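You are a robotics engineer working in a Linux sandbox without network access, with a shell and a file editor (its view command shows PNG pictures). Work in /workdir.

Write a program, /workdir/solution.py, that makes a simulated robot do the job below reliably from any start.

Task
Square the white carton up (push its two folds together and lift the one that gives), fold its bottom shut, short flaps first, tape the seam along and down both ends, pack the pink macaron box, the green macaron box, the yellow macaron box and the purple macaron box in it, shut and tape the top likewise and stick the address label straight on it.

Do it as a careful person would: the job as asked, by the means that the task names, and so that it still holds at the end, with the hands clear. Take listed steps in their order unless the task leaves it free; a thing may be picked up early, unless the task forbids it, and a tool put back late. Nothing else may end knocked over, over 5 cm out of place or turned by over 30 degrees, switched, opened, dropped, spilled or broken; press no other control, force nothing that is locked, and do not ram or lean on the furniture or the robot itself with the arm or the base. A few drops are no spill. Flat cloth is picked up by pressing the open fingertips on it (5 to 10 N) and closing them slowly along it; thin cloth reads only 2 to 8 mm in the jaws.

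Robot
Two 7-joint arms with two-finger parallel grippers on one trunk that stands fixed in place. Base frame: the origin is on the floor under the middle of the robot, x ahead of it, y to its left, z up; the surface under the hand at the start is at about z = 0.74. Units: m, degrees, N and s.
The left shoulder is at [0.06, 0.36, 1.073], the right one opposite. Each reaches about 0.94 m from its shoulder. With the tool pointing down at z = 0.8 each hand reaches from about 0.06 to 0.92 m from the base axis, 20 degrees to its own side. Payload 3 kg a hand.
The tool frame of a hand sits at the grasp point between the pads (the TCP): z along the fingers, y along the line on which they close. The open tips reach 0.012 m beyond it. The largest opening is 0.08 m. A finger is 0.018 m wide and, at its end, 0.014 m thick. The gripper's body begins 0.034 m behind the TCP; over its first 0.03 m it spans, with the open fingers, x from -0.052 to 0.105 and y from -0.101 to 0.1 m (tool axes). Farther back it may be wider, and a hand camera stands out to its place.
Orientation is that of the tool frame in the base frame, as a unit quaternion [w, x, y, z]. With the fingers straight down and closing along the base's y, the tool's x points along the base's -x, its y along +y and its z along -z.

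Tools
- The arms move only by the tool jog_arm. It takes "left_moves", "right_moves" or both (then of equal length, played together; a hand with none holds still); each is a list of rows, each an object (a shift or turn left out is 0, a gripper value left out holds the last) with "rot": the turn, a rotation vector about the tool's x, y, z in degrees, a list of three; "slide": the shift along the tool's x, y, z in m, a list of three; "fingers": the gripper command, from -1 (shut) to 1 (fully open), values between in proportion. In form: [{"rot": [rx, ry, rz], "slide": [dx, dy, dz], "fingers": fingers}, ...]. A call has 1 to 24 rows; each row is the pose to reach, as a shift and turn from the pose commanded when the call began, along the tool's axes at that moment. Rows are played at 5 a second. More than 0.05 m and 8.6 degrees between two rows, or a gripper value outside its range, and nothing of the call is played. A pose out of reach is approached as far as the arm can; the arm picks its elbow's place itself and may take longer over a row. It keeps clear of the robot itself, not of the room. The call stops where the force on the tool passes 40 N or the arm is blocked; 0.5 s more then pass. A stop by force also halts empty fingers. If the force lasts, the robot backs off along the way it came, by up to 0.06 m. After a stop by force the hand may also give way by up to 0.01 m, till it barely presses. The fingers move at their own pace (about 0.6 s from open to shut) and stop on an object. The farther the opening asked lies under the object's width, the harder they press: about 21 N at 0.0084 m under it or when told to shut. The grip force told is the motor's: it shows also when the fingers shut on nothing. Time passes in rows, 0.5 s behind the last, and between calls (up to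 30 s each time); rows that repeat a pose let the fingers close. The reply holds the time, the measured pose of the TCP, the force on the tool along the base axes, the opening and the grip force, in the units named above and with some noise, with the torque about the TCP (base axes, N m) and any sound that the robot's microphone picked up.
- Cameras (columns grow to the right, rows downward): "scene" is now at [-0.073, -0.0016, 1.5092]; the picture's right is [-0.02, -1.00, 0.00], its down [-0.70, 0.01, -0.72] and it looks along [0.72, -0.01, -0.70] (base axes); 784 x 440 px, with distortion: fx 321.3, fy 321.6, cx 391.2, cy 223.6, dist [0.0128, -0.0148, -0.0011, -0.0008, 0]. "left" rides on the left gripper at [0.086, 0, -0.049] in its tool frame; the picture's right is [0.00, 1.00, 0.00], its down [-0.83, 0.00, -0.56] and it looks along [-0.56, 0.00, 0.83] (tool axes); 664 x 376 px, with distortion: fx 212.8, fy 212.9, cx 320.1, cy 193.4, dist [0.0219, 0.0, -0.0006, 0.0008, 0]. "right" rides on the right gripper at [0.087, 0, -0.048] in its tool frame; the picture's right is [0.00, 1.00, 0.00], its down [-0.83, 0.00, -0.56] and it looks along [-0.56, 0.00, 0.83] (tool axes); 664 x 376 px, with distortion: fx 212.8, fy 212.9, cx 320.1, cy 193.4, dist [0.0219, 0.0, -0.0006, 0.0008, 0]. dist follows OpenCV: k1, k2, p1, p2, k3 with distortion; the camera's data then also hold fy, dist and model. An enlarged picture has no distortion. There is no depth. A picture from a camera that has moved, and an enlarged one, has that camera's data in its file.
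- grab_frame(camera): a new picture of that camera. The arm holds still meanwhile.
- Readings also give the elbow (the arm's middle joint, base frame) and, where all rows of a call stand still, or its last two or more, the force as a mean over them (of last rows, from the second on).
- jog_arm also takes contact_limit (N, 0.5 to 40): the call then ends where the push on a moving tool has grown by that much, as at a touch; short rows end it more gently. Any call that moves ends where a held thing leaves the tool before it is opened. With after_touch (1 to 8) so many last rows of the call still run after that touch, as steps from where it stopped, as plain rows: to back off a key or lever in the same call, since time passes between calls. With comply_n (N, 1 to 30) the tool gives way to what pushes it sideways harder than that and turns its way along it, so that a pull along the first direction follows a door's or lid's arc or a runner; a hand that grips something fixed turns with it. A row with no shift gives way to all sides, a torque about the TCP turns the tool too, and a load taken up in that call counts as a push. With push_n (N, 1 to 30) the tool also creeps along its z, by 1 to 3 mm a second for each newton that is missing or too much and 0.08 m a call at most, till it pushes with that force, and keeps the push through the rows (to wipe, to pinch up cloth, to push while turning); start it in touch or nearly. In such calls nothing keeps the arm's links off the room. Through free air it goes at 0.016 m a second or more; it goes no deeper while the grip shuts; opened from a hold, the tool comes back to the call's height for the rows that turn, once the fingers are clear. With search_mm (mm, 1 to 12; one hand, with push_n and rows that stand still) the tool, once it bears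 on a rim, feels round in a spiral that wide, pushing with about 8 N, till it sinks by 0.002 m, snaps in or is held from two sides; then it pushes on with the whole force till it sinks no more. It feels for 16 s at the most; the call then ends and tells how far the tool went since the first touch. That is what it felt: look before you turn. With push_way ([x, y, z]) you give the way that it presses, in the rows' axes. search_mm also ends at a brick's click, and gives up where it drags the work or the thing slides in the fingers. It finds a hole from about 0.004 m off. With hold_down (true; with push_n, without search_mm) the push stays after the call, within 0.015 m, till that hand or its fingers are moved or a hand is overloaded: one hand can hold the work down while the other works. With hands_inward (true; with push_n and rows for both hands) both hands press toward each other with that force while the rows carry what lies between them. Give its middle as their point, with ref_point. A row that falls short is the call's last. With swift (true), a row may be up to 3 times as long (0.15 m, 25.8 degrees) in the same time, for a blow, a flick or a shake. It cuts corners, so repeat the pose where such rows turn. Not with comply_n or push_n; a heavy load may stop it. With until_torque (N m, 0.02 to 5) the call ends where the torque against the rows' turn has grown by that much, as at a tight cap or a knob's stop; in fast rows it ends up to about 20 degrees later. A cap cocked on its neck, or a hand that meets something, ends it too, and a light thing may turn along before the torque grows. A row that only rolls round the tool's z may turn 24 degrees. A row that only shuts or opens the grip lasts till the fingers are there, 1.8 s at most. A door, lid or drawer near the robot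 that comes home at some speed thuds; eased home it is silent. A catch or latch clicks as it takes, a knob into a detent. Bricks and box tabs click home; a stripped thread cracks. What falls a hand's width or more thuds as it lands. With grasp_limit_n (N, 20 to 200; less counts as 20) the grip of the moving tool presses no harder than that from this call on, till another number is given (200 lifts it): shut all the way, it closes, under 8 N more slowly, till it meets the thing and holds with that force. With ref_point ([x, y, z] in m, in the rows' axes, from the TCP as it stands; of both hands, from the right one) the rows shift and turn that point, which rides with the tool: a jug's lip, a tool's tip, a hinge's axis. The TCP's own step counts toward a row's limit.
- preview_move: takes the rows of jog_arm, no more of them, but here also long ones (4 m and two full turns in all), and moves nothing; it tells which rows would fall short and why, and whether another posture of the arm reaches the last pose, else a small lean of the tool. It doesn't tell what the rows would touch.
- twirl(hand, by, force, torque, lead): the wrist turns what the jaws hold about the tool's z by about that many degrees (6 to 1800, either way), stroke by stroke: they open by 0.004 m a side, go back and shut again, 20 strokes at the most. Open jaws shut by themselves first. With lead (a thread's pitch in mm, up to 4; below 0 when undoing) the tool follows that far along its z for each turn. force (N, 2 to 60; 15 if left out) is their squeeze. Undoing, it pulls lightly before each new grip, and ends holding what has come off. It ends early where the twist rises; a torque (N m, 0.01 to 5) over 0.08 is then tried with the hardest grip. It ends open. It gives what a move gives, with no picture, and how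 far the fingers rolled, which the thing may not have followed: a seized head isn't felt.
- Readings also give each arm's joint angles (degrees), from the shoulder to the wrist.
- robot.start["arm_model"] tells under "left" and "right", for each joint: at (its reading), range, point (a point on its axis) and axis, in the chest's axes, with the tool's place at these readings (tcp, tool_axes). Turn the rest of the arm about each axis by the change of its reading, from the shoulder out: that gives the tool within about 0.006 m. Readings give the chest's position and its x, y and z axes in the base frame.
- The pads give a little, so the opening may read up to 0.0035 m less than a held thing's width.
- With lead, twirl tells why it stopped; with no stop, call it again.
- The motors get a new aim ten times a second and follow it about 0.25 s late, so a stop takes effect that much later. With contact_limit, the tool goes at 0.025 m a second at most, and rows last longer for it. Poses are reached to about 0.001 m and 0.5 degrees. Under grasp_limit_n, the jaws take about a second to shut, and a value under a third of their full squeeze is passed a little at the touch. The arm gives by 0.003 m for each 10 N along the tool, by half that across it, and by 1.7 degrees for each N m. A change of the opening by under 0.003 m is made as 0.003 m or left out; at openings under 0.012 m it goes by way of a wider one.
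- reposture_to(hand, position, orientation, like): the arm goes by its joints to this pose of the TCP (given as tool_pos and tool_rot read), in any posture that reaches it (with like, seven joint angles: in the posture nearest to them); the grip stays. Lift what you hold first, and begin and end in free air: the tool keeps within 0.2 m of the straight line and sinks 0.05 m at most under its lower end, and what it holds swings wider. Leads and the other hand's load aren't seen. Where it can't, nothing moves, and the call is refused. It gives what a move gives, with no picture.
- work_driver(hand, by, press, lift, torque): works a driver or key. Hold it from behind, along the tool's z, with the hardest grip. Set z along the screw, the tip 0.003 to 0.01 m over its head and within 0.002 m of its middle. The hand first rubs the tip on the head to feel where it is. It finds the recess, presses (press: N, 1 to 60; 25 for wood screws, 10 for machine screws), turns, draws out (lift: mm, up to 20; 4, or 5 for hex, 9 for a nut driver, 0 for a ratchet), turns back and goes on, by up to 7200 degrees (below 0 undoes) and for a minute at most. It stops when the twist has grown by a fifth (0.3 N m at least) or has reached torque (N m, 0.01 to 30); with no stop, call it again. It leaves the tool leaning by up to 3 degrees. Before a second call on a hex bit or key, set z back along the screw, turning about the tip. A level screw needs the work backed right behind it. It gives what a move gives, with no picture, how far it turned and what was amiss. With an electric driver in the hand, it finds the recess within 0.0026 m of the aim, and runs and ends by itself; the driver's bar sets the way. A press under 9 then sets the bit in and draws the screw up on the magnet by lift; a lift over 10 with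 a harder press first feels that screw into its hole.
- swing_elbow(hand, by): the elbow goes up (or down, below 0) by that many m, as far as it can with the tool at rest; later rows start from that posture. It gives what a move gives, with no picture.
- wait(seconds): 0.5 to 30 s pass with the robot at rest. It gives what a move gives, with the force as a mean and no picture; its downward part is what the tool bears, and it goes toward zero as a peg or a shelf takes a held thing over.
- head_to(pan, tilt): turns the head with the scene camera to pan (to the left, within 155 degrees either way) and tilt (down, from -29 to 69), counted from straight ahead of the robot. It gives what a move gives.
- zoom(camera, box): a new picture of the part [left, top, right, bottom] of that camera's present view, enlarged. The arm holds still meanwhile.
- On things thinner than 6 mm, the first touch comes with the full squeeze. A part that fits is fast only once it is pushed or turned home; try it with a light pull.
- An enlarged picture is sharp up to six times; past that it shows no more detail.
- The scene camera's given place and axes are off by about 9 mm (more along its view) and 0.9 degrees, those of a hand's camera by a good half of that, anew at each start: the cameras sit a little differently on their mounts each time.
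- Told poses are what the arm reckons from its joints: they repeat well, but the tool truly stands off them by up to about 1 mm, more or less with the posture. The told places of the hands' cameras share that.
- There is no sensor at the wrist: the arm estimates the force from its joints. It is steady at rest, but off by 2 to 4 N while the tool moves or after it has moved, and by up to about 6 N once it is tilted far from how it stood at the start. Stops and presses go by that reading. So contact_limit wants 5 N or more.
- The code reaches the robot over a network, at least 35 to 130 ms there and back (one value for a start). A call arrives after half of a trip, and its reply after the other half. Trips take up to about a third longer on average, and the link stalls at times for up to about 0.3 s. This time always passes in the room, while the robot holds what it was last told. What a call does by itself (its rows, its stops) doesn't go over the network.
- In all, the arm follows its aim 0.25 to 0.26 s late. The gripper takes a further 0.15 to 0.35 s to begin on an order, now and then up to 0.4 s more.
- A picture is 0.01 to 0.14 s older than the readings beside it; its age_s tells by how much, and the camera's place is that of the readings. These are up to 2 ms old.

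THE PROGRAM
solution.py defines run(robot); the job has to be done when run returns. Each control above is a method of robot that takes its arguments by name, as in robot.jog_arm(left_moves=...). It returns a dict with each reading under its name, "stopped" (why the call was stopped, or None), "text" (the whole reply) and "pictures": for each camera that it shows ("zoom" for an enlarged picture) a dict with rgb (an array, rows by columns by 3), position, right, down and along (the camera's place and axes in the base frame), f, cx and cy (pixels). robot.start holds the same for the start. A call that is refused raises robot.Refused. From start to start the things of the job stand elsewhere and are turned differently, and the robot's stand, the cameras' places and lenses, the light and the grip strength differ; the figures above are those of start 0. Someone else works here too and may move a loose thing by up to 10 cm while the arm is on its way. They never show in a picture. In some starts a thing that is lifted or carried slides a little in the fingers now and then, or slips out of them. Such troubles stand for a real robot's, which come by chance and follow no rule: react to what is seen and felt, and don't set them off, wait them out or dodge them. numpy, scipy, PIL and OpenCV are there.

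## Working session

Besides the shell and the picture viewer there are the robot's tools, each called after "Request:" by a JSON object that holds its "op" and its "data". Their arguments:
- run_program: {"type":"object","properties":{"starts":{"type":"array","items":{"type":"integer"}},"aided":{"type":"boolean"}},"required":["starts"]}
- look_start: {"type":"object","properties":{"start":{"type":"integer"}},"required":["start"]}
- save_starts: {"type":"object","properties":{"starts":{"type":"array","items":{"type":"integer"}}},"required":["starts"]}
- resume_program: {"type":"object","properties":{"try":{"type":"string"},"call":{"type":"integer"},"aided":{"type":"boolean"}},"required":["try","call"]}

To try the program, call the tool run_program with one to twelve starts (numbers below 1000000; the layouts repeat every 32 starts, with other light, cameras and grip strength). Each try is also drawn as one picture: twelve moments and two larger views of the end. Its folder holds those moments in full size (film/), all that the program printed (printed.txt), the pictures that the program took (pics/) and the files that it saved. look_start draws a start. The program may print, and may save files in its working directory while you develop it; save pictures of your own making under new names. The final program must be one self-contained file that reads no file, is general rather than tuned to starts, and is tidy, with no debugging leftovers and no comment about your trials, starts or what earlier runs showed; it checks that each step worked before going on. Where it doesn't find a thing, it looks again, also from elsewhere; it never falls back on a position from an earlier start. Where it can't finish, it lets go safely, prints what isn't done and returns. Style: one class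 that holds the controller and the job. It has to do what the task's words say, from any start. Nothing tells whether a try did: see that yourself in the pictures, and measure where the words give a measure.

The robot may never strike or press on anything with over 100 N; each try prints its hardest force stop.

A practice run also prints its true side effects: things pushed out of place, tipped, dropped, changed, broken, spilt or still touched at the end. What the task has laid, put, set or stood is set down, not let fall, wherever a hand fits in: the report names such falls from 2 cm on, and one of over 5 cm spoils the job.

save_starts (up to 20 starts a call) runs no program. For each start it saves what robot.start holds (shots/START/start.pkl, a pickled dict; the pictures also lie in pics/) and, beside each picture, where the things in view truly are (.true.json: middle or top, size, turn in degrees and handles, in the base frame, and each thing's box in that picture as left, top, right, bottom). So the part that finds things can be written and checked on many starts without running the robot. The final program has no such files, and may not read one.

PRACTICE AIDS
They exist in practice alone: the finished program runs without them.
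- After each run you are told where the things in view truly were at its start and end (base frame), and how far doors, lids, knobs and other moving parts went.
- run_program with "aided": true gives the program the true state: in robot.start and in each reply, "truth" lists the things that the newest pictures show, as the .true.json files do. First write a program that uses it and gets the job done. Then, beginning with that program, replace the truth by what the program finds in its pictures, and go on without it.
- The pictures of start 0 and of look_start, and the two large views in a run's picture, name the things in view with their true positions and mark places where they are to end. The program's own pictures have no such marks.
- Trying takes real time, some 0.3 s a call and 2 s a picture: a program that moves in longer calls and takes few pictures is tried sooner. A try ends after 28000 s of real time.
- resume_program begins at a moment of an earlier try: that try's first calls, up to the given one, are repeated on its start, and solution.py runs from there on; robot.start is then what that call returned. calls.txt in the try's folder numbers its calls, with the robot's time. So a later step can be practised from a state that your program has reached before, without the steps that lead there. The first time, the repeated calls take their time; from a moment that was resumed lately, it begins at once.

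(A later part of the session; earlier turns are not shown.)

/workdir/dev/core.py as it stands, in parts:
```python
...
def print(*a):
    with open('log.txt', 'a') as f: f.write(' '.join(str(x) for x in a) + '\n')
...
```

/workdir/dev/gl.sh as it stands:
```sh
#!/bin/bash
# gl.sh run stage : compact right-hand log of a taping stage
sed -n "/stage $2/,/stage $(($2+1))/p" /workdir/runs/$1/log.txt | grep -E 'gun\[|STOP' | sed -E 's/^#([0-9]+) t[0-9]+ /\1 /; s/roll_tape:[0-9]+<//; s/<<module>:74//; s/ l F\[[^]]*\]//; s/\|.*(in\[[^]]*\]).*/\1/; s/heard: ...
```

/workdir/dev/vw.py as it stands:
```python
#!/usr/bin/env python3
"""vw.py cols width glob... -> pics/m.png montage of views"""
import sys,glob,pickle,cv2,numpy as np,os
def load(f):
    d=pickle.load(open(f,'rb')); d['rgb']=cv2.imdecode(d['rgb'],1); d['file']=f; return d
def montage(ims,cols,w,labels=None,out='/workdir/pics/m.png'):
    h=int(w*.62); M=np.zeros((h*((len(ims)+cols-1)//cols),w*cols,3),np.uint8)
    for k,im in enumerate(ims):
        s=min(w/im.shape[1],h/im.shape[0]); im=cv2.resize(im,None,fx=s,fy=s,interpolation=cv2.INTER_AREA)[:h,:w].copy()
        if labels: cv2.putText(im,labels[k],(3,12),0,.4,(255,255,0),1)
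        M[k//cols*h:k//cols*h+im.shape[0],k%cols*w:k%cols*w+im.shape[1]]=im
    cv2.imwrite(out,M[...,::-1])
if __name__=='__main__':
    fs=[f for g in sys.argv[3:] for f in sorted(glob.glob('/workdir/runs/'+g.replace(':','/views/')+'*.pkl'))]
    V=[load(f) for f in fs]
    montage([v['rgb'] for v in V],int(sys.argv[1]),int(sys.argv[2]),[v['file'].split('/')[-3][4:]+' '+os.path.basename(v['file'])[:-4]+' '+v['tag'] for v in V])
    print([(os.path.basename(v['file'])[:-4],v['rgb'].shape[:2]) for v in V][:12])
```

```bash
cd /workdir/dev; ./gl.sh 027_start0 2 170; echo; ./gl.sh 027_start13 2 170
```

```text
94 take_gun:516<tape_seam:577 R[638 -252 803] F[1 0 -4] o22 T[0. 0.4 -0.2] g21 gun[-1 1 0] t1 in[611  16 926]
95 tape_seam:578 R[639 -252 994] F[1 0 -4] o22 T[0.1 0.3 -0.3] g21 gun[-1 1 1] t0 in[611  16 926]
96 tape_seam:579 R[738 -181 1164] F[-1 3 -5] o22 T[0.5 0.1 -0.3] g21 gun[-1 1 0] t88 in[611  16 926]
97 tape_seam:579 R[808 -39 1153] F[0 3 -5] o22 T[0.6 0. -0.2] g21 gun[-1 1 0] t90 in[611  16 926]
100 tape_seam:582 R[858 -55 1019] F[-1 3 -4] o22 T[0.6 0. -0.2] g21 gun[-1 1 -1] t90 in[611  16 926]
101 press_on_end:566 R[849 -52 1020] F[-1 3 -4] o22 T[0.6 -0.2 -0.2] g21 gun[-1 0 -1] t90 in[611  16 926]
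102 press_on_end:566 R[848 -51 1019] F[1 2 -4] o22 T[0.5 -0.3 -0.2] g21 gun[-1 1 -1] t90 in[610  16 926]
103 press_on_end:566 R[846 -51 1020] F[3 2 -4] o22 T[0.4 -0.6 -0.2] g21 gun[-1 1 0] t90 in[610  16 926]
104 press_on_end:566 R[845 -51 1019] F[4 2 -4] o22 T[0.4 -0.6 0. ] g21 gun[-2 1 0] t90 rip in[610  16 926]
105 press_on_end:568 R[844 -50 1018] F[4 2 -4] o22 T[0.5 -0.6 -0.1] g21 gun[-2 1 -1] t90 in[610  16 926]
106 tape_seam:584 R[843 -50 1063] F[3 3 -5] o22 T[0.3 -0.6 -0.3] g21 gun[-1 2 1] t90 in[610  16 926]
107 tape_seam:587 R[720 -14 1120] F[0 2 4] o22 T[0.8 0.3 -0.2] g21 gun[-2 1 0] t90 snap, rip, rip in[610  16 926]
108 tape_seam:587 R[669 0 1125] F[0 3 4] o22 T[0.8 0.2 -0.1] g21 gun[-2 1 1] t90 rip in[610  16 926]
109 hold_beside_seam:552<tape_seam:588 L[624 75 961] F[0 0 4] o70 T[0.8 0.3 -0.1] g21 gun[-1 0 0] t90 in[610  16 926]
110 hold_beside_seam:555<tape_seam:588 L[624 75 949] F[-2 1 13] o70 T[0.7 0.2 -0.2] g21 gun[-2 1 0] t90 in[610  16 926]
111 tape_seam:589 R[490 52 1128] F[1 4 3] o22 T[0.6 -0.1 -0.2] g21 gun[-2 0 0] t90 rip, rip, rip, rip in[610  16 926]
112 tape_seam:589 R[474 56 1127] F[0 3 2] o22 T[1. -0.2 -0.1] g21 gun[-2 0 0] t90 in[610  16 926]
113 tape_seam:590 R[359 89 1051] F[-1 4 -4] o22 T[0.6 0.3 0. ] g21 gun[-2 1 0] t90 in[611  16 926]
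114 press_on_end:566 R[360 89 1051] F[-1 4 -4] o22 T[0.6 0.3 0. ] g21 gun[-1 0 0] t90 in[611  16 926]
115 press_on_end:566 R[361 89 1052] F[-3 4 -4] o22 T[0.6 0.4 -0.1] g21 gun[-2 0 -1] t90 in[611  16 926]
116 press_on_end:566 R[362 88 1052] F[-4 5 -4] o22 T[0.8 0.5 -0.1] g21 gun[-2 0 0] t90 in[611  16 926]
117 press_on_end:566 R[364 88 1052] F[-4 6 -4] o22 T[0.8 0.6 -0.3] g21 gun[-2 -1 0] t90 in[611  16 926]
118 press_on_end:566 R[365 87 1052] F[-4 5 -4] o23 T[0.8 0.6 -0.3] g21 gun[-2 -1 0] t90 in[611  16 926]
119 press_on_end:566 R[366 87 1051] F[-4 5 -4] o23 T[0.8 0.6 -0.2] g21 gun[-3 -1 0] t90 in[611  16 926]
120 press_on_end:566 R[368 86 1051] F[-4 6 -4] o23 T[0.7 0.6 -0.3] g21 gun[-3 -2 0] t90 in[611  16 926]
121 press_on_end:566 R[369 86 1051] F[-4 5 -4] o23 T[0.8 0.7 -0.3] g21 gun[-3 -3 0] t90 in[611  16 926]
122 press_on_end:566 R[372 85 1051] F[-4 4 -4] o23 T[0.7 0.7 -0.3] g20 gun[-4 -2 0] t90 in[611  16 926]
123 press_on_end:566 R[373 85 1051] F[-5 5 -4] o24 T[0.8 0.6 -0.3] g21 gun[-4 -3 0] t90 in[611  16 926]
124 press_on_end:566 R[374 85 1051] F[-5 5 -4] o24 T[0.8 0.7 -0.3] g21 gun[-4 -3 0] t91 in[611  16 926]
125 press_on_end:566 R[375 84 1052] F[-4 5 -4] o24 T[0.8 0.7 -0.3] g21 gun[-4 -4 0] t91 in[611  16 926]
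126 press_on_end:566 R[376 84 1052] F[-4 4 -4] o24 T[0.9 0.7 -0.3] g21 gun[-4 -5 0] t91 in[611  16 926]
127 press_on_end:566 R[378 84 1052] F[-4 4 -4] o24 T[0.8 0.5 -0.2] g21 gun[-5 -5 0] t91 in[611  16 926]
128 let_go:830 R[379 83 1152] F[0 3 -5] o24 T[0.8 0.1 -0.2] g21 gun[-5 -5 0] t90 in[611  16 926]
129 return_gun:537<let_go:831 R[638 -252 1015] F[0 0 -5] o22 T[-0. 0.4 -0.2] g21 gun[-4 2 7] t8 snap in[611  16 926]
130 return_gun:537<let_go:831 R[640 -252 790] F[0 -1 0] o22 T[0.2 -0.1 0. ] g21 gun[-3 1 6] t7 in[611  16 926]
131 return_gun:538<let_go:831 R[640 -252 769] F[1 0 0] o22 T[0.3 -0.3 -0. ] g21 gun[-3 1 1] t0 in[611  16 926]
132 return_gun:539<let_go:831 R[640 -252 768] F[0 -1 0] o60 T[0.4 0.1 -0.1] g0 gun[-4 1 0] t0 in[611  16 926]

94 take_gun:516<tape_seam:577 R[677 -270 803] F[0 1 -5] o22 T[-0.3 0.3 0.3] g24 gun[-1 1 0] t0 in[605  17 926]
95 tape_seam:578 R[677 -270 994] F[0 -1 -6] o22 T[-0.1 0.2 0.2] g24 gun[0 2 0] t0 in[605  17 926]
96 tape_seam:579 R[729 -185 1160] F[3 1 -5] o22 T[0.2 0.2 0.4] g24 gun[-1 0 1] t86 in[605  17 926]
97 tape_seam:579 R[801 -42 1152] F[4 0 -5] o22 T[0.2 0. 0.6] g24 gun[-1 0 1] t90 in[605  17 926]
100 tape_seam:582 R[850 -57 1018] F[5 0 -5] o22 T[0. -0.1 0.4] g24 gun[-1 0 1] t90 in[605  17 926]
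101 press_on_end:566 R[841 -54 1018] F[5 -1 -4] o22 T[0. 0. 0.5] g24 gun[-1 0 0] t90 in[605  17 926]
102 press_on_end:566 R[840 -55 1019] F[5 0 -5] o22 T[0.1 -0.2 0.4] g24 gun[-1 1 1] t90 in[605  17 926]
103 press_on_end:566 R[839 -54 1019] F[7 0 -4] o22 T[0. -0.4 0.3] g24 gun[-1 1 0] t90 in[605  17 926]
104 press_on_end:566 R[838 -54 1019] F[9 -2 -4] o22 T[-0.1 -0.4 0.4] g24 gun[-1 0 0] t90 rip in[605  17 926]
105 press_on_end:568 R[836 -54 1019] F[10 -1 -4] o22 T[-0.1 -0.5 0.5] g24 gun[-1 1 1] t90 in[604  17 926]
106 tape_seam:584 R[836 -54 1062] F[9 -2 -6] o22 T[0. -0.7 0.6] g24 gun[-2 1 1] t90 in[604  17 926]
107 tape_seam:587 R[716 -17 1116] F[10 -2 -3] o29 T[-0.1 -0.8 0.6] g24 gun[4 11 1] t90 snap, rip, rip in[604  17 926]
108 tape_seam:587 R[663 1 1126] F[5 -1 5] o31 T[0.1 -0.5 0.7] g24 gun[5 14 0] t90 rip in[600  19 926]
109 hold_beside_seam:552<tape_seam:588 L[620 76 963] F[0 0 -1] o70 r F[6 2 6] T[0.1 -0.6 0.7] g24 gun[5 14 0] t90 in[600  19 926]
110 hold_beside_seam:555<tape_seam:588 L[620 74 949] F[0 -1 5] o70 r F[5 0 6] T[0. -0.5 0.7] g24 gun[5 14 1] t90 in[600  19 926]
111 tape_seam:589 R[484 55 1126] F[5 -1 3] o22 T[0.3 0.1 0.6] g24 gun[0 0 0] t90 rip, rip, rip, rip in[600  19 926]
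112 tape_seam:589 R[470 59 1125] F[5 -1 -2] o22 T[0.4 0.1 0.7] g24 gun[0 0 1] t90 in[600  19 926]
113 tape_seam:590 R[355 94 1050] F[4 0 -5] o22 T[0.2 0.4 0.8] g24 gun[1 0 0] t90 in[600  19 926]
114 press_on_end:566 R[355 94 1050] F[4 1 -5] o22 T[0.2 0.5 0.8] g24 gun[1 0 0] t90 in[600  19 926]
115 press_on_end:566 R[356 94 1051] F[2 2 -4] o22 T[0.3 0.6 0.8] g24 gun[1 1 0] t90 in[601  19 926]
116 press_on_end:566 R[357 94 1051] F[2 1 -4] o22 T[0.3 0.6 0.8] g24 gun[1 0 1] t90 in[601  19 926]
117 press_on_end:566 R[359 93 1052] F[1 1 -4] o22 T[0.2 0.6 0.7] g24 gun[1 -1 0] t90 in[601  19 926]
118 press_on_end:566 R[360 92 1051] F[1 1 -5] o23 T[0.3 0.6 0.6] g24 gun[0 -1 0] t90 in[601  19 926]
119 press_on_end:566 R[361 92 1051] F[0 1 -6] o23 T[0.4 0.6 0.5] g24 gun[0 -1 0] t90 in[601  19 926]
120 press_on_end:566 R[363 92 1052] F[0 0 -6] o23 T[0.4 0.6 0.6] g24 gun[-1 -1 0] t90 in[601  19 926]
121 press_on_end:566 R[365 91 1051] F[0 1 -5] o23 T[0.4 0.6 0.5] g24 gun[-1 -2 0] t90 rip in[601  19 926]
122 press_on_end:568 R[366 90 1052] F[0 2 -5] o23 T[0.4 0.6 0.5] g24 gun[-1 -2 0] t90 in[601  19 926]
123 tape_seam:593 R[366 91 1011] F[1 0 -3] o23 T[0.1 0.6 0.6] g24 gun[-1 -3 0] t90 in[602  19 926]
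124 cut_tape:605 R[385 85 1028] F[1 0 -4] o23 T[0.2 0.4 0.3] g24 gun[-1 -3 0] t90 in[602  19 926]
125 cut_tape:605 R[393 82 1036] F[3 2 -5] o23 T[0.3 0.2 0.6] g24 gun[-1 -3 0] t90 snap in[602  19 926]
126 tape_seam:595 R[413 76 1153] F[3 0 -7] o22 T[0.3 0.2 0.5] g24 gun[-1 0 0] t90 in[602  19 926]
127 tape_seam:596 R[557 -72 1192] F[3 0 -5] o22 T[0. 0.1 0.3] g24 gun[-1 0 0] t90 in[602  19 926]
128 return_gun:537<tape_seam:597 R[678 -269 1018] F[1 2 -5] o22 T[-0.3 0.4 0.2] g24 gun[-1 1 1] t1 in[602  19 926]
129 return_gun:537<tape_seam:597 R[677 -270 788] F[1 2 -5] o22 T[-0.3 0.4 0.1] g24 gun[-1 2 0] t1 in[602  19 926]
130 return_gun:538<tape_seam:597 R[677 -270 769] F[-2 2 -2] o22 T[-0.2 -0.1 0.1] g24 gun[0 1 1] t0 in[602  19 926]
131 return_gun:539<tape_seam:597 R[676 -270 768] F[2 1 0] o60 T[-0.1 0.2 0.2] g0 gun[-1 1 -1] t0 in[602  19 926]
```

```bash
cd /workdir/dev; ./vw.py 2 700 026_start1:1[0-2][0-9]_ ; ls ../runs/026_start1/views | tr '\n' ' '
```

```text
[('120_scene', (443, 784)), ('121_left', (377, 664)), ('122_right', (377, 664))]
004_scene.pkl 005_scene.pkl 006_scene.pkl 007_scene.pkl 008_left.pkl 009_right.pkl 011_left.pkl 012_right.pkl 014_left.pkl 015_right.pkl 018_left.pkl 019_right.pkl 025_scene.pkl 026_scene.pkl 027_scene.pkl 028_left.pkl 029_right.pkl 031_left.pkl 032_right.pkl 045_scene.pkl 046_left.pkl 047_right.pkl 066_scene.pkl 067_left.pkl 068_right.pkl 081_scene.pkl 082_left.pkl 083_right.pkl 086_right.pkl 088_right.pkl 095_right.pkl 096_scene.pkl 120_scene.pkl 121_left.pkl 122_right.pkl 131_scene.pkl 132_left.pkl 133_right.pkl 148_scene.pkl 149_left.pkl 150_right.pkl 151_scene.pkl 153_left.pkl 164_scene.pkl 165_left.pkl 166_right.pkl 167_scene.pkl 169_left.pkl 180_scene.pkl 181_left.pkl 182_right.pkl 183_scene.pkl 185_right.pkl 196_scene.pkl 197_left.pkl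 198_right.pkl 199_scene.pkl 201_right.pkl 213_scene.pkl 214_left.pkl 215_right.pkl 228_scene.pkl 229_left.pkl 230_right.pkl 243_scene.pkl 244_left.pkl 245_right.pkl 248_right.pkl 250_right.pkl 257_right.pkl 258_scene.pkl 281_scene.pkl 282_left.pkl 283_right.pkl 284_scene.pkl 286_right.pkl 287_scene.pkl 293_scene.pkl 294_left.pkl 295_right.pkl 312_scene.pkl 313_left.pkl 314_right.pkl 
```

```bash
cd /workdir/dev; ./vw.py 3 560 026_start1:0[89][5-8] 026_start1:12[0-2] 026_start1:25[78] 026_start1:28[1-3]
```

```text
[('086_right', (377, 664)), ('088_right', (377, 664)), ('095_right', (377, 664)), ('096_scene', (443, 784)), ('120_scene', (443, 784)), ('121_left', (377, 664)), ('122_right', (377, 664)), ('257_right', (377, 664)), ('258_scene', (443, 784)), ('281_scene', (443, 784)), ('282_left', (377, 664)), ('283_right', (377, 664))]
```

View /workdir/pics/m.png

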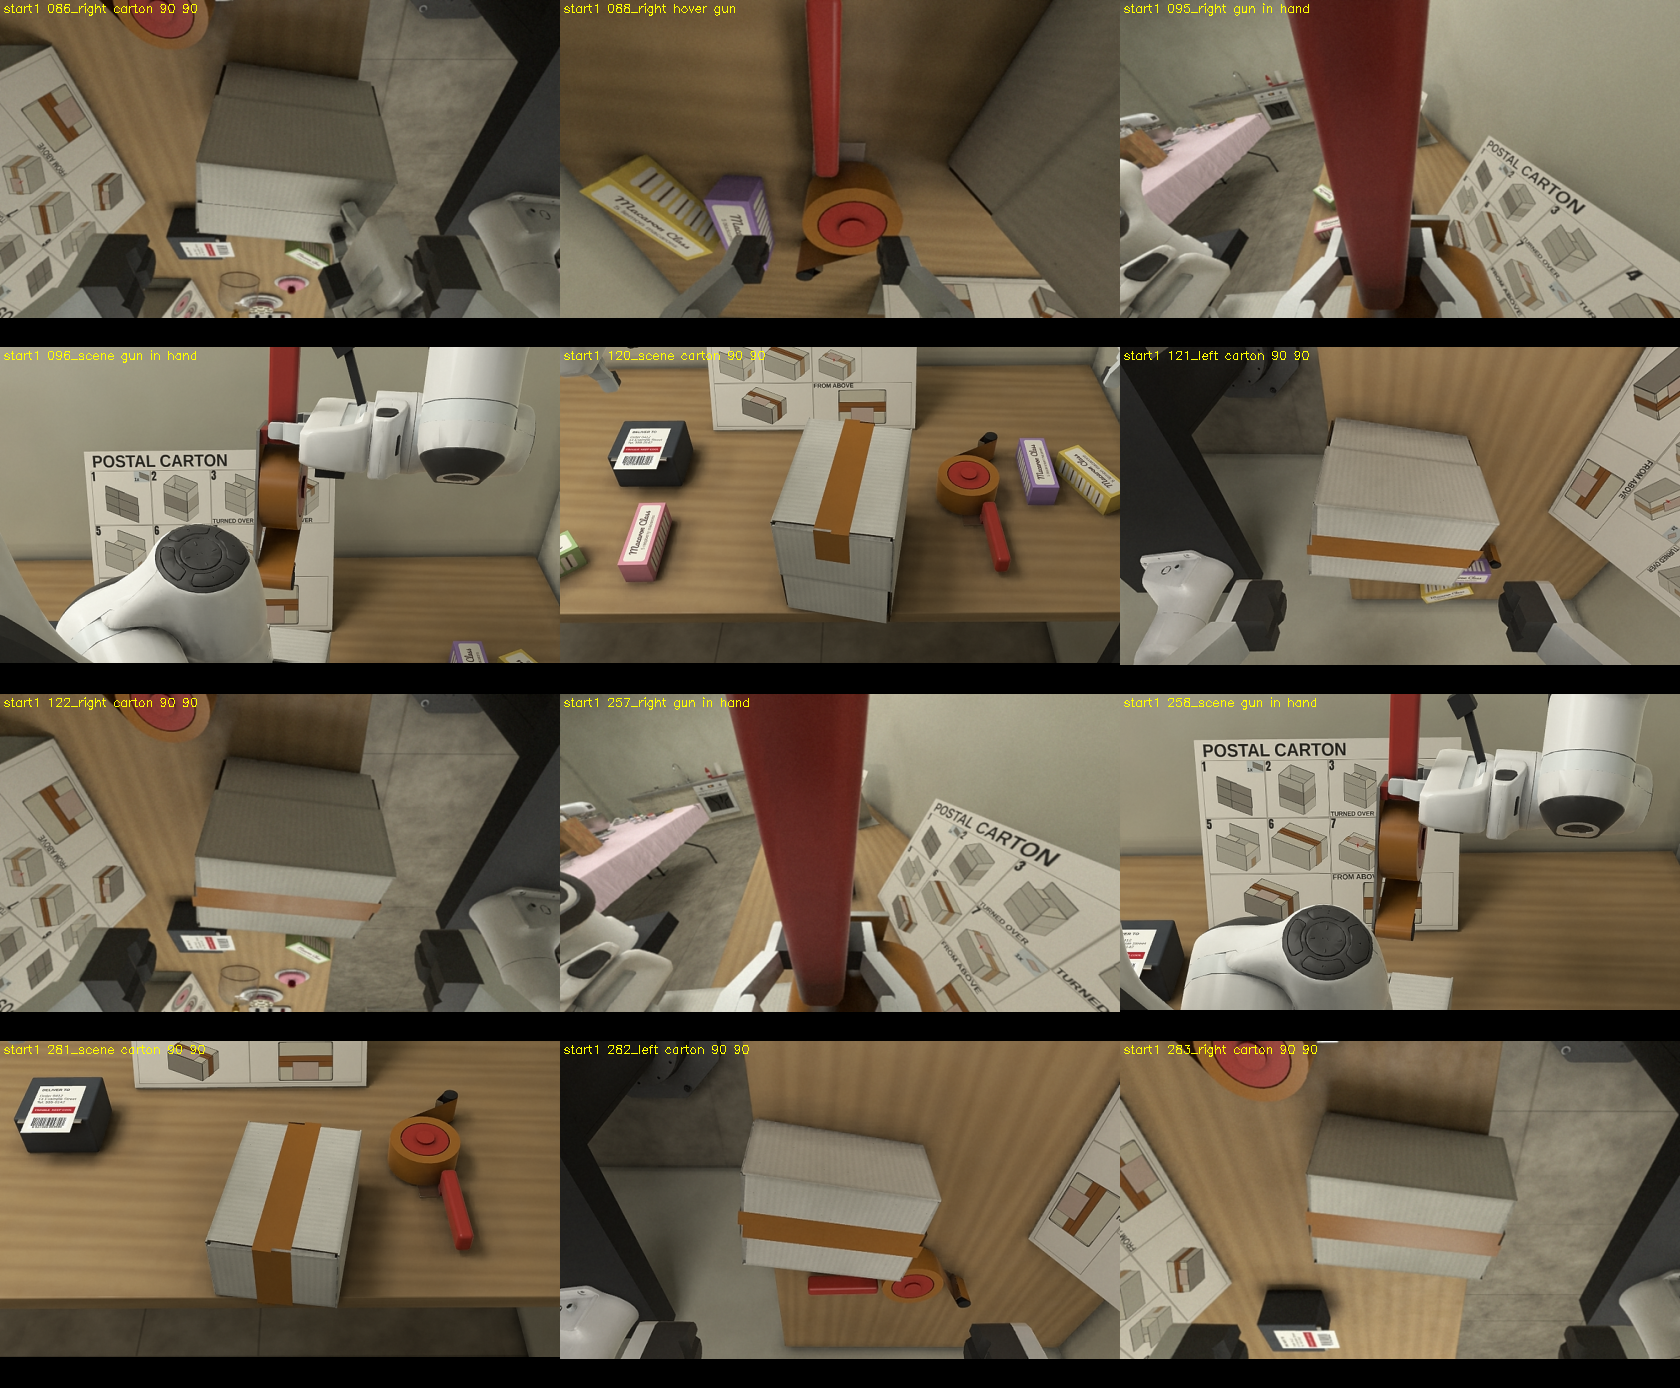

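```bash
cd /workdir/dev; ./gl.sh 026_start1 2 170 | head -22; echo; ./gl.sh 026_start1 6 170 | head -22; echo; ./gl.sh 027_start4 2 170 | sed -n 4,30p; grep -n -B1 -A14 '^#107 ' ../runs/027_start0/full.txt | cut -c1-250 | head -40
```

```text
92 take_gun:512<tape_seam:564 R[624 -219 803] F[0 1 -5] o22 T[-0.1 0.2 -0.1] gun[-1 1 -1] in[557  19 926]
93 tape_seam:565 R[750 -90 1166] F[0 -2 -5] o22 T[0. 0.1 0.3] gun[0 1 1] in[557  19 926]
94 tape_seam:565 R[764 -17 1155] F[1 -2 -6] o22 T[-0.1 0. 0.4] gun[0 1 1] in[557  18 926]
97 tape_seam:568 R[763 -16 1045] F[0 0 -4] o22 T[-0.1 0.1 0.2] gun[0 1 0] in[557  19 926]
98 tape_seam:570 R[743 -13 1044] F[4 -3 -4] o22 T[-0.2 -0.4 0.3] gun[0 1 0] in[557  18 926]
99 tape_seam:571 R[742 -13 1086] F[4 -3 -5] o22 T[-0.2 -0.5 0.2] gun[-1 1 0] in[557  18 926]
100 tape_seam:570 R[740 -13 1045] F[5 -3 -4] o22 T[-0.3 -0.8 0.2] gun[-1 1 0] rip in[557  18 926]
101 tape_seam:571 R[740 -13 1086] F[4 -3 -5] o22 T[-0.5 -0.8 0.2] gun[-1 1 0] rip in[556  19 926]
102 tape_seam:577 R[616 10 1127] F[1 -2 3] o22 T[-0.1 0.2 0.1] gun[0 1 0] rip, rip, rip in[557  19 926]
103 hold_beside_seam:548<tape_seam:578 L[565 78 963] F[-2 2 0] o70 T[-0.1 0.2 0.2] gun[-1 1 0] in[557  19 926]
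104 hold_beside_seam:551<tape_seam:578 L[564 79 949] F[-2 0 8] o70 T[-0.2 0.2 0.2] gun[-1 1 0] in[557  19 926]
105 tape_seam:579 R[430 43 1129] F[1 0 4] o22 T[-0.2 0.1 0.3] gun[0 0 0] rip, rip, rip, rip in[557  19 926]
106 tape_seam:579 R[416 45 1128] F[1 -2 3] o22 T[-0.4 -0.2 0.3] gun[-1 0 0] in[557  19 926]
107 tape_seam:580 R[296 66 1063] F[0 -2 -4] o22 T[-0.3 0.4 0.4] gun[-1 1 0] in[557  19 926]
108 tape_seam:584 R[302 66 1052] F[-4 -2 -4] o22 T[-0.1 0.9 0.3] gun[0 0 0] rip in[559  19 926]
109 tape_seam:585 R[303 65 1003] F[-4 -2 -4] o22 T[-0.1 0.9 0.2] gun[-1 0 1] rip in[560  19 926]
110 cut_tape:600 R[322 61 1020] F[-3 -2 -4] o22 T[-0.2 0.8 0.1] gun[0 1 0] in[560  19 926]
111 cut_tape:600 R[331 60 1027] F[-1 -1 -4] o22 T[0.1 0.3 0.2] gun[-1 1 0] snap in[560  19 926]
112 tape_seam:590 R[357 55 1156] F[-1 -2 -5] o22 T[-0.2 0.2 0. ] gun[-1 1 0] in[559  19 926]
113 tape_seam:591 R[520 -76 1194] F[0 -1 -4] o22 T[-0.3 0.1 0.2] gun[0 0 0] in[559  19 926]
114 return_gun:533<tape_seam:592 R[624 -219 789] F[0 1 -3] o22 T[-0.3 0.4 0.1] gun[-1 1 1] in[559  19 926]
115 return_gun:534<tape_seam:592 R[624 -219 768] F[0 0 -1] o22 T[0. 0.1 -0.1] gun[-1 1 0] in[559  19 926]

254 take_gun:512<tape_seam:564 R[623 -216 803] F[0 0 -3] o22 T[-0.2 0.2 -0.1] gun[-3 1 -1] in[548  21 748]
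255 tape_seam:565 R[747 -88 1087] F[1 -2 -4] o22 T[-0.4 0.1 0.3] gun[-2 1 0] in[548  21 748]
256 tape_seam:565 R[760 -14 1077] F[0 -2 -5] o22 T[-0.2 0.1 0.1] gun[-3 1 0] in[548  21 748]
259 tape_seam:568 R[759 -14 966] F[0 -2 -4] o22 T[-0.4 0.2 0.3] gun[-2 1 0] in[548  21 748]
260 tape_seam:570 R[739 -11 966] F[6 -2 -5] o22 T[-0.2 -0.8 0.4] gun[-2 1 0] rip in[548  21 748]
261 tape_seam:571 R[738 -10 1008] F[4 -3 -4] o22 T[-0.3 -0.6 0.1] gun[-2 1 0] snap, rip in[548  21 748]
262 tape_seam:577 R[612 12 1050] F[2 -2 5] o22 T[-0.1 0.4 0.3] gun[-3 1 0] rip, rip, rip in[548  21 748]
263 hold_beside_seam:548<tape_seam:578 L[562 80 884] F[-1 1 1] o70 T[-0.2 0.4 0.3] gun[-3 1 0] in[548  21 748]
264 hold_beside_seam:551<tape_seam:578 L[562 79 870] F[-2 -1 8] o70 T[-0.2 0.4 0.2] gun[-3 1 0] in[548  21 748]
265 tape_seam:579 R[426 43 1052] F[0 -2 2] o22 T[-0.1 0. 0.1] gun[-2 1 -1] rip, rip, rip, rip in[548  21 748]
266 tape_seam:579 R[411 46 1051] F[0 -1 -3] o22 T[-0.2 0.3 0.3] gun[-3 1 -1] in[548  21 748]
267 tape_seam:580 R[291 67 987] F[0 -2 -4] o22 T[-0.2 0.3 0.1] gun[-2 1 0] in[548  21 748]
268 tape_seam:584 R[298 65 976] F[-6 -1 -4] o22 T[-0.1 1. 0.1] gun[-3 1 0] rip in[549  21 748]
269 tape_seam:585 R[297 66 926] F[-4 0 -4] o22 T[-0.1 0.8 0.2] gun[-3 1 0] rip, snap, rip in[549  21 748]
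270 cut_tape:600 R[317 62 943] F[-2 -1 -6] o22 T[0. 0.8 0.3] gun[-3 0 0] in[549  21 748]
271 cut_tape:600 R[326 61 951] F[-1 -1 -5] o22 T[0.1 0.5 0.3] gun[-3 0 0] snap in[549  21 748]
272 tape_seam:590 R[353 56 1079] F[0 0 -5] o22 T[-0.1 0.3 0.2] gun[-3 1 0] in[549  21 748]
273 tape_seam:591 R[517 -75 1117] F[0 -2 -5] o22 T[-0.2 0.2 0.2] gun[-3 1 0] in[549  21 748]
274 return_gun:533<tape_seam:592 R[622 -216 788] F[-2 1 -4] o22 T[-0.1 0. -0.1] gun[-2 0 0] in[549  21 748]
275 return_gun:534<tape_seam:592 R[622 -216 768] F[1 2 -2] o22 T[-0.3 0.1 -0. ] gun[-3 1 0] in[549  21 748]
276 return_gun:535<tape_seam:592 R[622 -216 767] F[0 2 0] o60 T[-0.2 0. -0.1] gun[-3 1 -1] in[549  21 748]

95 tape_seam:579 R[793 -40 1153] F[-2 -1 -4] o22 T[-0.1 0.1 -0.2] g27 gun[1 1 2] t91 in[596  19 926]
98 tape_seam:582 R[835 -53 1023] F[-1 0 -5] o22 T[0. 0.1 -0.2] g27 gun[1 0 2] t91 in[596  19 926]
99 press_on_end:566 R[826 -51 1024] F[0 0 -4] o22 T[0. 0.2 -0.1] g27 gun[1 0 1] t91 in[596  19 926]
100 press_on_end:566 R[825 -51 1024] F[-1 0 -4] o22 T[-0.2 0.2 -0.2] g27 gun[1 0 1] t91 in[596  19 926]
101 press_on_end:566 R[824 -50 1024] F[-1 -1 -4] o22 T[-0.1 0.2 -0.2] g27 gun[1 1 1] t91 in[596  19 926]
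102 press_on_end:566 R[823 -50 1025] F[1 0 -4] o22 T[-0.2 -0.1 -0.2] g27 gun[2 0 2] t90 in[596  19 926]
103 press_on_end:566 R[822 -50 1025] F[2 0 -4] o22 T[-0.2 -0.2 -0.3] g27 gun[1 0 2] t90 in[596  19 926]
104 press_on_end:566 R[821 -50 1025] F[3 -1 -2] o22 T[-0.3 -0.5 -0.3] g27 gun[1 0 2] t90 rip in[595  19 926]
105 press_on_end:568 R[819 -50 1024] F[4 -1 -4] o22 T[-0.2 -0.5 -0.2] g27 gun[2 1 2] t90 in[595  19 926]
106 tape_seam:584 R[819 -49 1068] F[2 -1 -4] o22 T[-0.5 -0.4 -0.2] g26 gun[2 1 2] t90 rip in[595  19 926]
107 tape_seam:587 R[700 -12 1119] F[0 0 6] o22 T[0. 0.6 -0. ] g27 gun[0 0 2] t90 rip, rip in[596  19 926]
108 tape_seam:587 R[654 2 1123] F[-1 0 4] o22 T[-0.1 0.3 -0.4] g27 gun[1 0 2] t90 rip in[596  19 926]
109 hold_beside_seam:552<tape_seam:588 L[610 78 963] F[2 -2 -2] o70 T[-0.3 0.4 -0.2] g27 gun[1 0 2] t90 in[596  19 926]
110 hold_beside_seam:555<tape_seam:588 L[610 78 949] F[1 -1 6] o70 T[-0.3 0.5 -0.2] g27 gun[1 0 2] t90 in[596  19 926]
111 tape_seam:589 R[475 57 1126] F[0 1 0] o22 T[0. 0.2 -0.2] g26 gun[0 0 2] t90 rip, rip, rip, rip in[596  19 926]
112 tape_seam:589 R[461 61 1125] F[-1 1 0] o22 T[-0. 0.4 -0.1] g28 gun[1 1 1] t90 in[596  19 926]
113 tape_seam:590 R[346 97 1052] F[-2 0 -4] o22 T[0.1 0.6 -0. ] g27 gun[0 1 1] t90 in[596  19 926]
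114 press_on_end:566 R[346 97 1052] F[-1 -1 -4] o22 T[-0. 0.4 -0.1] g27 gun[1 1 1] t90 in[596  19 926]
115 press_on_end:566 R[348 96 1051] F[-3 0 -4] o22 T[0.2 0.7 -0.1] g27 gun[1 0 1] t90 in[596  19 926]
116 press_on_end:566 R[349 96 1051] F[-4 3 -4] o22 T[0.1 0.9 -0.3] g27 gun[0 1 1] t90 in[596  19 926]
117 press_on_end:566 R[350 95 1052] F[-6 3 -4] o22 T[0.1 1. -0.3] g27 gun[0 1 1] t90 rip in[596  19 926]
118 press_on_end:568 R[352 95 1052] F[-5 2 -4] o22 T[0.1 1. -0.2] g27 gun[0 -1 2] t90 in[597  19 926]
119 tape_seam:593 R[352 95 1012] F[-5 1 -3] o22 T[0.2 0.9 -0. ] g27 gun[0 0 1] t90 rip in[597  19 926]
120 cut_tape:605 R[370 90 1028] F[-3 1 -4] o22 T[0.1 0.7 -0.1] g28 gun[0 0 2] t90 rip in[597  19 926]
121 cut_tape:605 R[379 86 1035] F[-3 2 -3] o22 T[-0. 0.7 -0.4] g27 gun[0 0 2] t91 snap in[597  19 926]
122 tape_seam:595 R[405 79 1152] F[0 0 -4] o22 T[-0. 0.4 -0.2] g27 gun[0 0 1] t91 in[597  19 926]
123 tape_seam:596 R[548 -69 1192] F[-2 1 -3] o22 T[-0.2 0.3 -0.2] g26 gun[0 0 2] t90 in[597  19 926]
1659-head pan, tilt: [0.1, 46.9]
1660:#107 roll_tape:560<tape_seam:587
1661-time: 186.6
1662-left_tool_pos: [0.5352, 0.0374, 0.948]
1663-left_tool_rot: [0.17, 0.137, 0.976, -0.024]
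1664-left_contact_force: [1.1, 1.4, 9.3]
1665-left_torque: [-0.04, 0.1, 0.12]
1666-left_opening: 0.0493
1667-left_gripper_force: 0.1
1668-left_joint angles: [13.7, 9.3, 19.6, 133.5, -25.4, 20.5, 39.2]
1669-left_elbow: [0.1767, 0.3029, 1.372]
1670-right_tool_pos: [0.7205, -0.0136, 1.12]
1671-right_tool_rot: [-0.458, 0.589, 0.392, 0.538]
1672-right_contact_force: [0.2, 2.4, 3.9]
1673-right_torque: [0.85, 0.32, -0.22]
1674-right_opening: 0.022
```

```bash
cd /workdir/dev; python3 - <<'E'
import pickle,json
st=pickle.load(open('/workdir/shots/0/start.pkl','rb')); print(st.keys()); print(st['arm_model']['right']['range']); print([round(x,3) for p in st['arm_model']['right']['point'] for x in p])
print([t['name'] for t in json.load(open('/workdir/shots/0/pics/000_scene.true.json'))['things']])
import cv2,numpy as np,vw
ims=[]
for n in range(16):
    f=f'/workdir/shots/{n}/pics/000_scene'
    c=json.load(open(f+'.json')); im=cv2.imread(f+'.png')[...,::-1]
    xs=np.linspace(1.25,.3,285); ys=np.linspace(.75,-.75,450)
    P=np.stack(np.broadcast_arrays(xs[:,None],ys[None,:],.74),-1)-c['position']
    z=P@c['along']; u=c['f']*(P@c['right'])/z+c['cx']; v=c['f']*(P@c['down'])/z+c['cy']
    o=cv2.remap(np.ascontiguousarray(im),u.astype('f4'),v.astype('f4'),1)
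    for x in (.4,.6,.8,1.0): r=int((1.25-x)*300); o[r,::4]=(0,255,255)
    for y in (-.4,-.2,0,.2,.4): r=int((.75-y)*300); o[::4,r]=(0,255,255)
    ims.append(o)
vw.montage(ims,4,450,[str(i) for i in range(16)])
E
cat dry.py | head -60
```

```text
dict_keys(['stopped', 'text', 'time', 'left_tool_pos', 'left_tool_rot', 'left_contact_force', 'left_torque', 'left_opening', 'left_gripper_force', 'left_joint angles', 'left_elbow', 'right_tool_pos', 'right_tool_rot', 'right_contact_force', 'right_torque', 'right_opening', 'right_gripper_force', 'right_joint angles', 'right_elbow', 'chest position', 'chest axes', 'head pan, tilt', 'pictures', 'arm_model'])
[[-164.0, 164.0], [-99.0, 99.0], [-164.0, 164.0], [6.0, 174.0], [-164.0, 164.0], [-33.0, 179.0], [-209.0, 119.0]]
[0.06, -0.36, 0.0, 0.06, -0.36, 0.0, 0.044, -0.366, 0.316, 0.119, -0.332, 0.32, 0.443, -0.188, 0.15, 0.443, -0.188, 0.15, 0.523, -0.152, 0.043]
['white carton', 'pink macaron box', 'white carton inside', 'green macaron box', 'yellow macaron box', 'purple macaron box', 'address label', 'white carton back bottom flap', 'red tape gun', 'white carton back wall', 'white carton front bottom flap', 'white carton left bottom flap', 'white carton back top flap', 'rose topped shell', 'shell saucer', 'white carton left wall']
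"""offline dry run: python3 dry.py file.py  -> reach errors and arm-arm clearance for each call"""
import sys
exec(open('/workdir/dev/ik.py').read())
def spheres(h,q,g):
    P,M,pts,axs=fk(h,q,True)
    S=[(0,s*(g/2+.008),.003,.011) for s in (1,-1)]+[(0,s*(g/2+.014),-.02,.013) for s in (1,-1)]
    S+=[(0,y,z,.027) for y in (-.078,-.04,0,.04,.078) for z in (-.055,-.085)]
    S+=[(-.036,0,-.055,.021),(-.036,0,-.072,.021),(.091,0,-.063,.024),(.05,0,-.08,.012)]
    S+=[(0,0,z,.046) for z in (-.135,-.17,-.21,-.235)]+[(0,s*.07,-.13,.025) for s in (1,-1)]
    S=np.array(S); out=[np.c_[P+S[:,:3]@M.T,S[:,3]]]
    W=pts[5]+axs[5]*((P-pts[5])@axs[5]); E=pts[3]+axs[3]*((W-pts[3])@axs[3])
    out.append([np.r_[W+axs[5]*d,.055] for d in (-.04,0,.04)])
    out.append([np.r_[W+(E-W)*t,.065] for t in (.2,.4,.6,.8,1)])
    return np.vstack(out)
class Fake:
    class Refused(Exception): pass
    def __init__(s,q=None):
        s.q=q or {h:np.array(HOME[h],float) for h in (L,R)}; s.g={L:.08,R:.08}; s.t=0; s.n=0
        s.start=pickle.load(open('/workdir/shots/12/start.pkl','rb')); s.start.update(s.read())
        d=json.load(open('/workdir/shots/12/pics/000_scene.true.json')); s.start['truth']=[d[k] for k in d if isinstance(d[k],list)][0]
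    def read(s):
        r={'time':s.t,'stopped':None,'text':'','pictures':{**s.start['pictures'],'zoom':s.start['pictures']['scene']}}
        for h in (L,R):
            P,M=fk(h,s.q[h]); x=Rot.from_matrix(M).as_quat()
            r.update({h+'_tool_pos':P,h+'_tool_rot':[x[3],*x[:3]],h+'_contact_force':[0,0,0],h+'_torque':[0,0,0],h+'_opening':s.g[h],h+'_gripper_force':0,h+'_joint angles':np.round(s.q[h],1)})
        return r
    def jog_arm(s,left_moves=None,right_moves=None,**k):
        mv={h:m for h,m in ((L,left_moves),(R,right_moves)) if m}; p0={h:fk(h,s.q[h]) for h in mv}
        worst={h:0 for h in mv}; clear=(9,); low={L:9,R:9}; lim={h:(99,0) for h in mv}; s.n+=1
        for i in range(len(next(iter(mv.values())))):
            for h in mv:
                row=mv[h][i]; p,M=p0[h]
                s.q[h],e,ea,_=ik(h,p+M@row['slide'],M@Rot.from_rotvec(np.radians(row['rot'])).as_matrix(),s.q[h],it=14)
                worst[h]=max(worst[h],e+ea/200)
                lo,hi=np.array(AM[h]['range']).T; m=np.minimum(s.q[h]-lo,hi-s.q[h]); lim[h]=min(lim[h],(round(m.min()),int(m.argmin())+1))
                if 'fingers' in row: s.g[h]=(row['fingers']+1)*.04
            a,b=spheres(L,s.q[L],s.g[L]),spheres(R,s.q[R],s.g[R])
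            D=np.linalg.norm(a[:,None,:3]-b[None,:,:3],axis=2)-a[:,None,3]-b[None,:,3]
            clear=min(clear,(round(float(D.min()),3),i,*[int(x) for x in np.unravel_index(D.argmin(),D.shape)]))
            for h,x in ((L,a),(R,b)): low[h]=min(low[h],round(float((x[4:,2]-x[4:,3]).min()),3))
            s.t+=.2
        s.t+=.6
        bad=clear[0]<.012 or max(worst.values())>.003 or min(lim.values())[0]<6
        if bad or '-v' in sys.argv: builtins.print('   %s call %d clear %s'%('!!' if bad else '  ',s.n,clear),' '.join('%s err %.3f lim %s low %.3f q%s'%(h[0],worst[h],lim[h],low[h],np.round(s.q[h]).astype(int)) for h in mv))
        return s.read()
    def reposture_to(s,hand,position,orientation,like=None):
        o=orientation; s.q[hand],e,ea,_=ik(hand,np.array(position),Rot.from_quat([*o[1:],o[0]]).as_matrix(),like or HOME[hand],it=100)
        builtins.print('   repost',hand,round(e,3),round(ea,1),np.round(s.q[hand])); return s.read()
    def __getattr__(s,n): return lambda **k: s.read()
if __name__=='__main__':
    import tempfile
    src=''.join(open(f).read() for f in sys.argv[1:] if f.endswith('.py')); os.chdir(tempfile.mkdtemp('_start%s'%os.environ.get('S',12)))
    Bot.ct=lambda s,tag='':None; Bot.st=lambda s,tag='':builtins.print(tag,'#%d'%s.r.n); Bot.snap=lambda s,*a,**k:s.r.start['pictures']['scene']
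    exec(src); f=Fake(); run(f); builtins.print('sim time',round(f.t))
```

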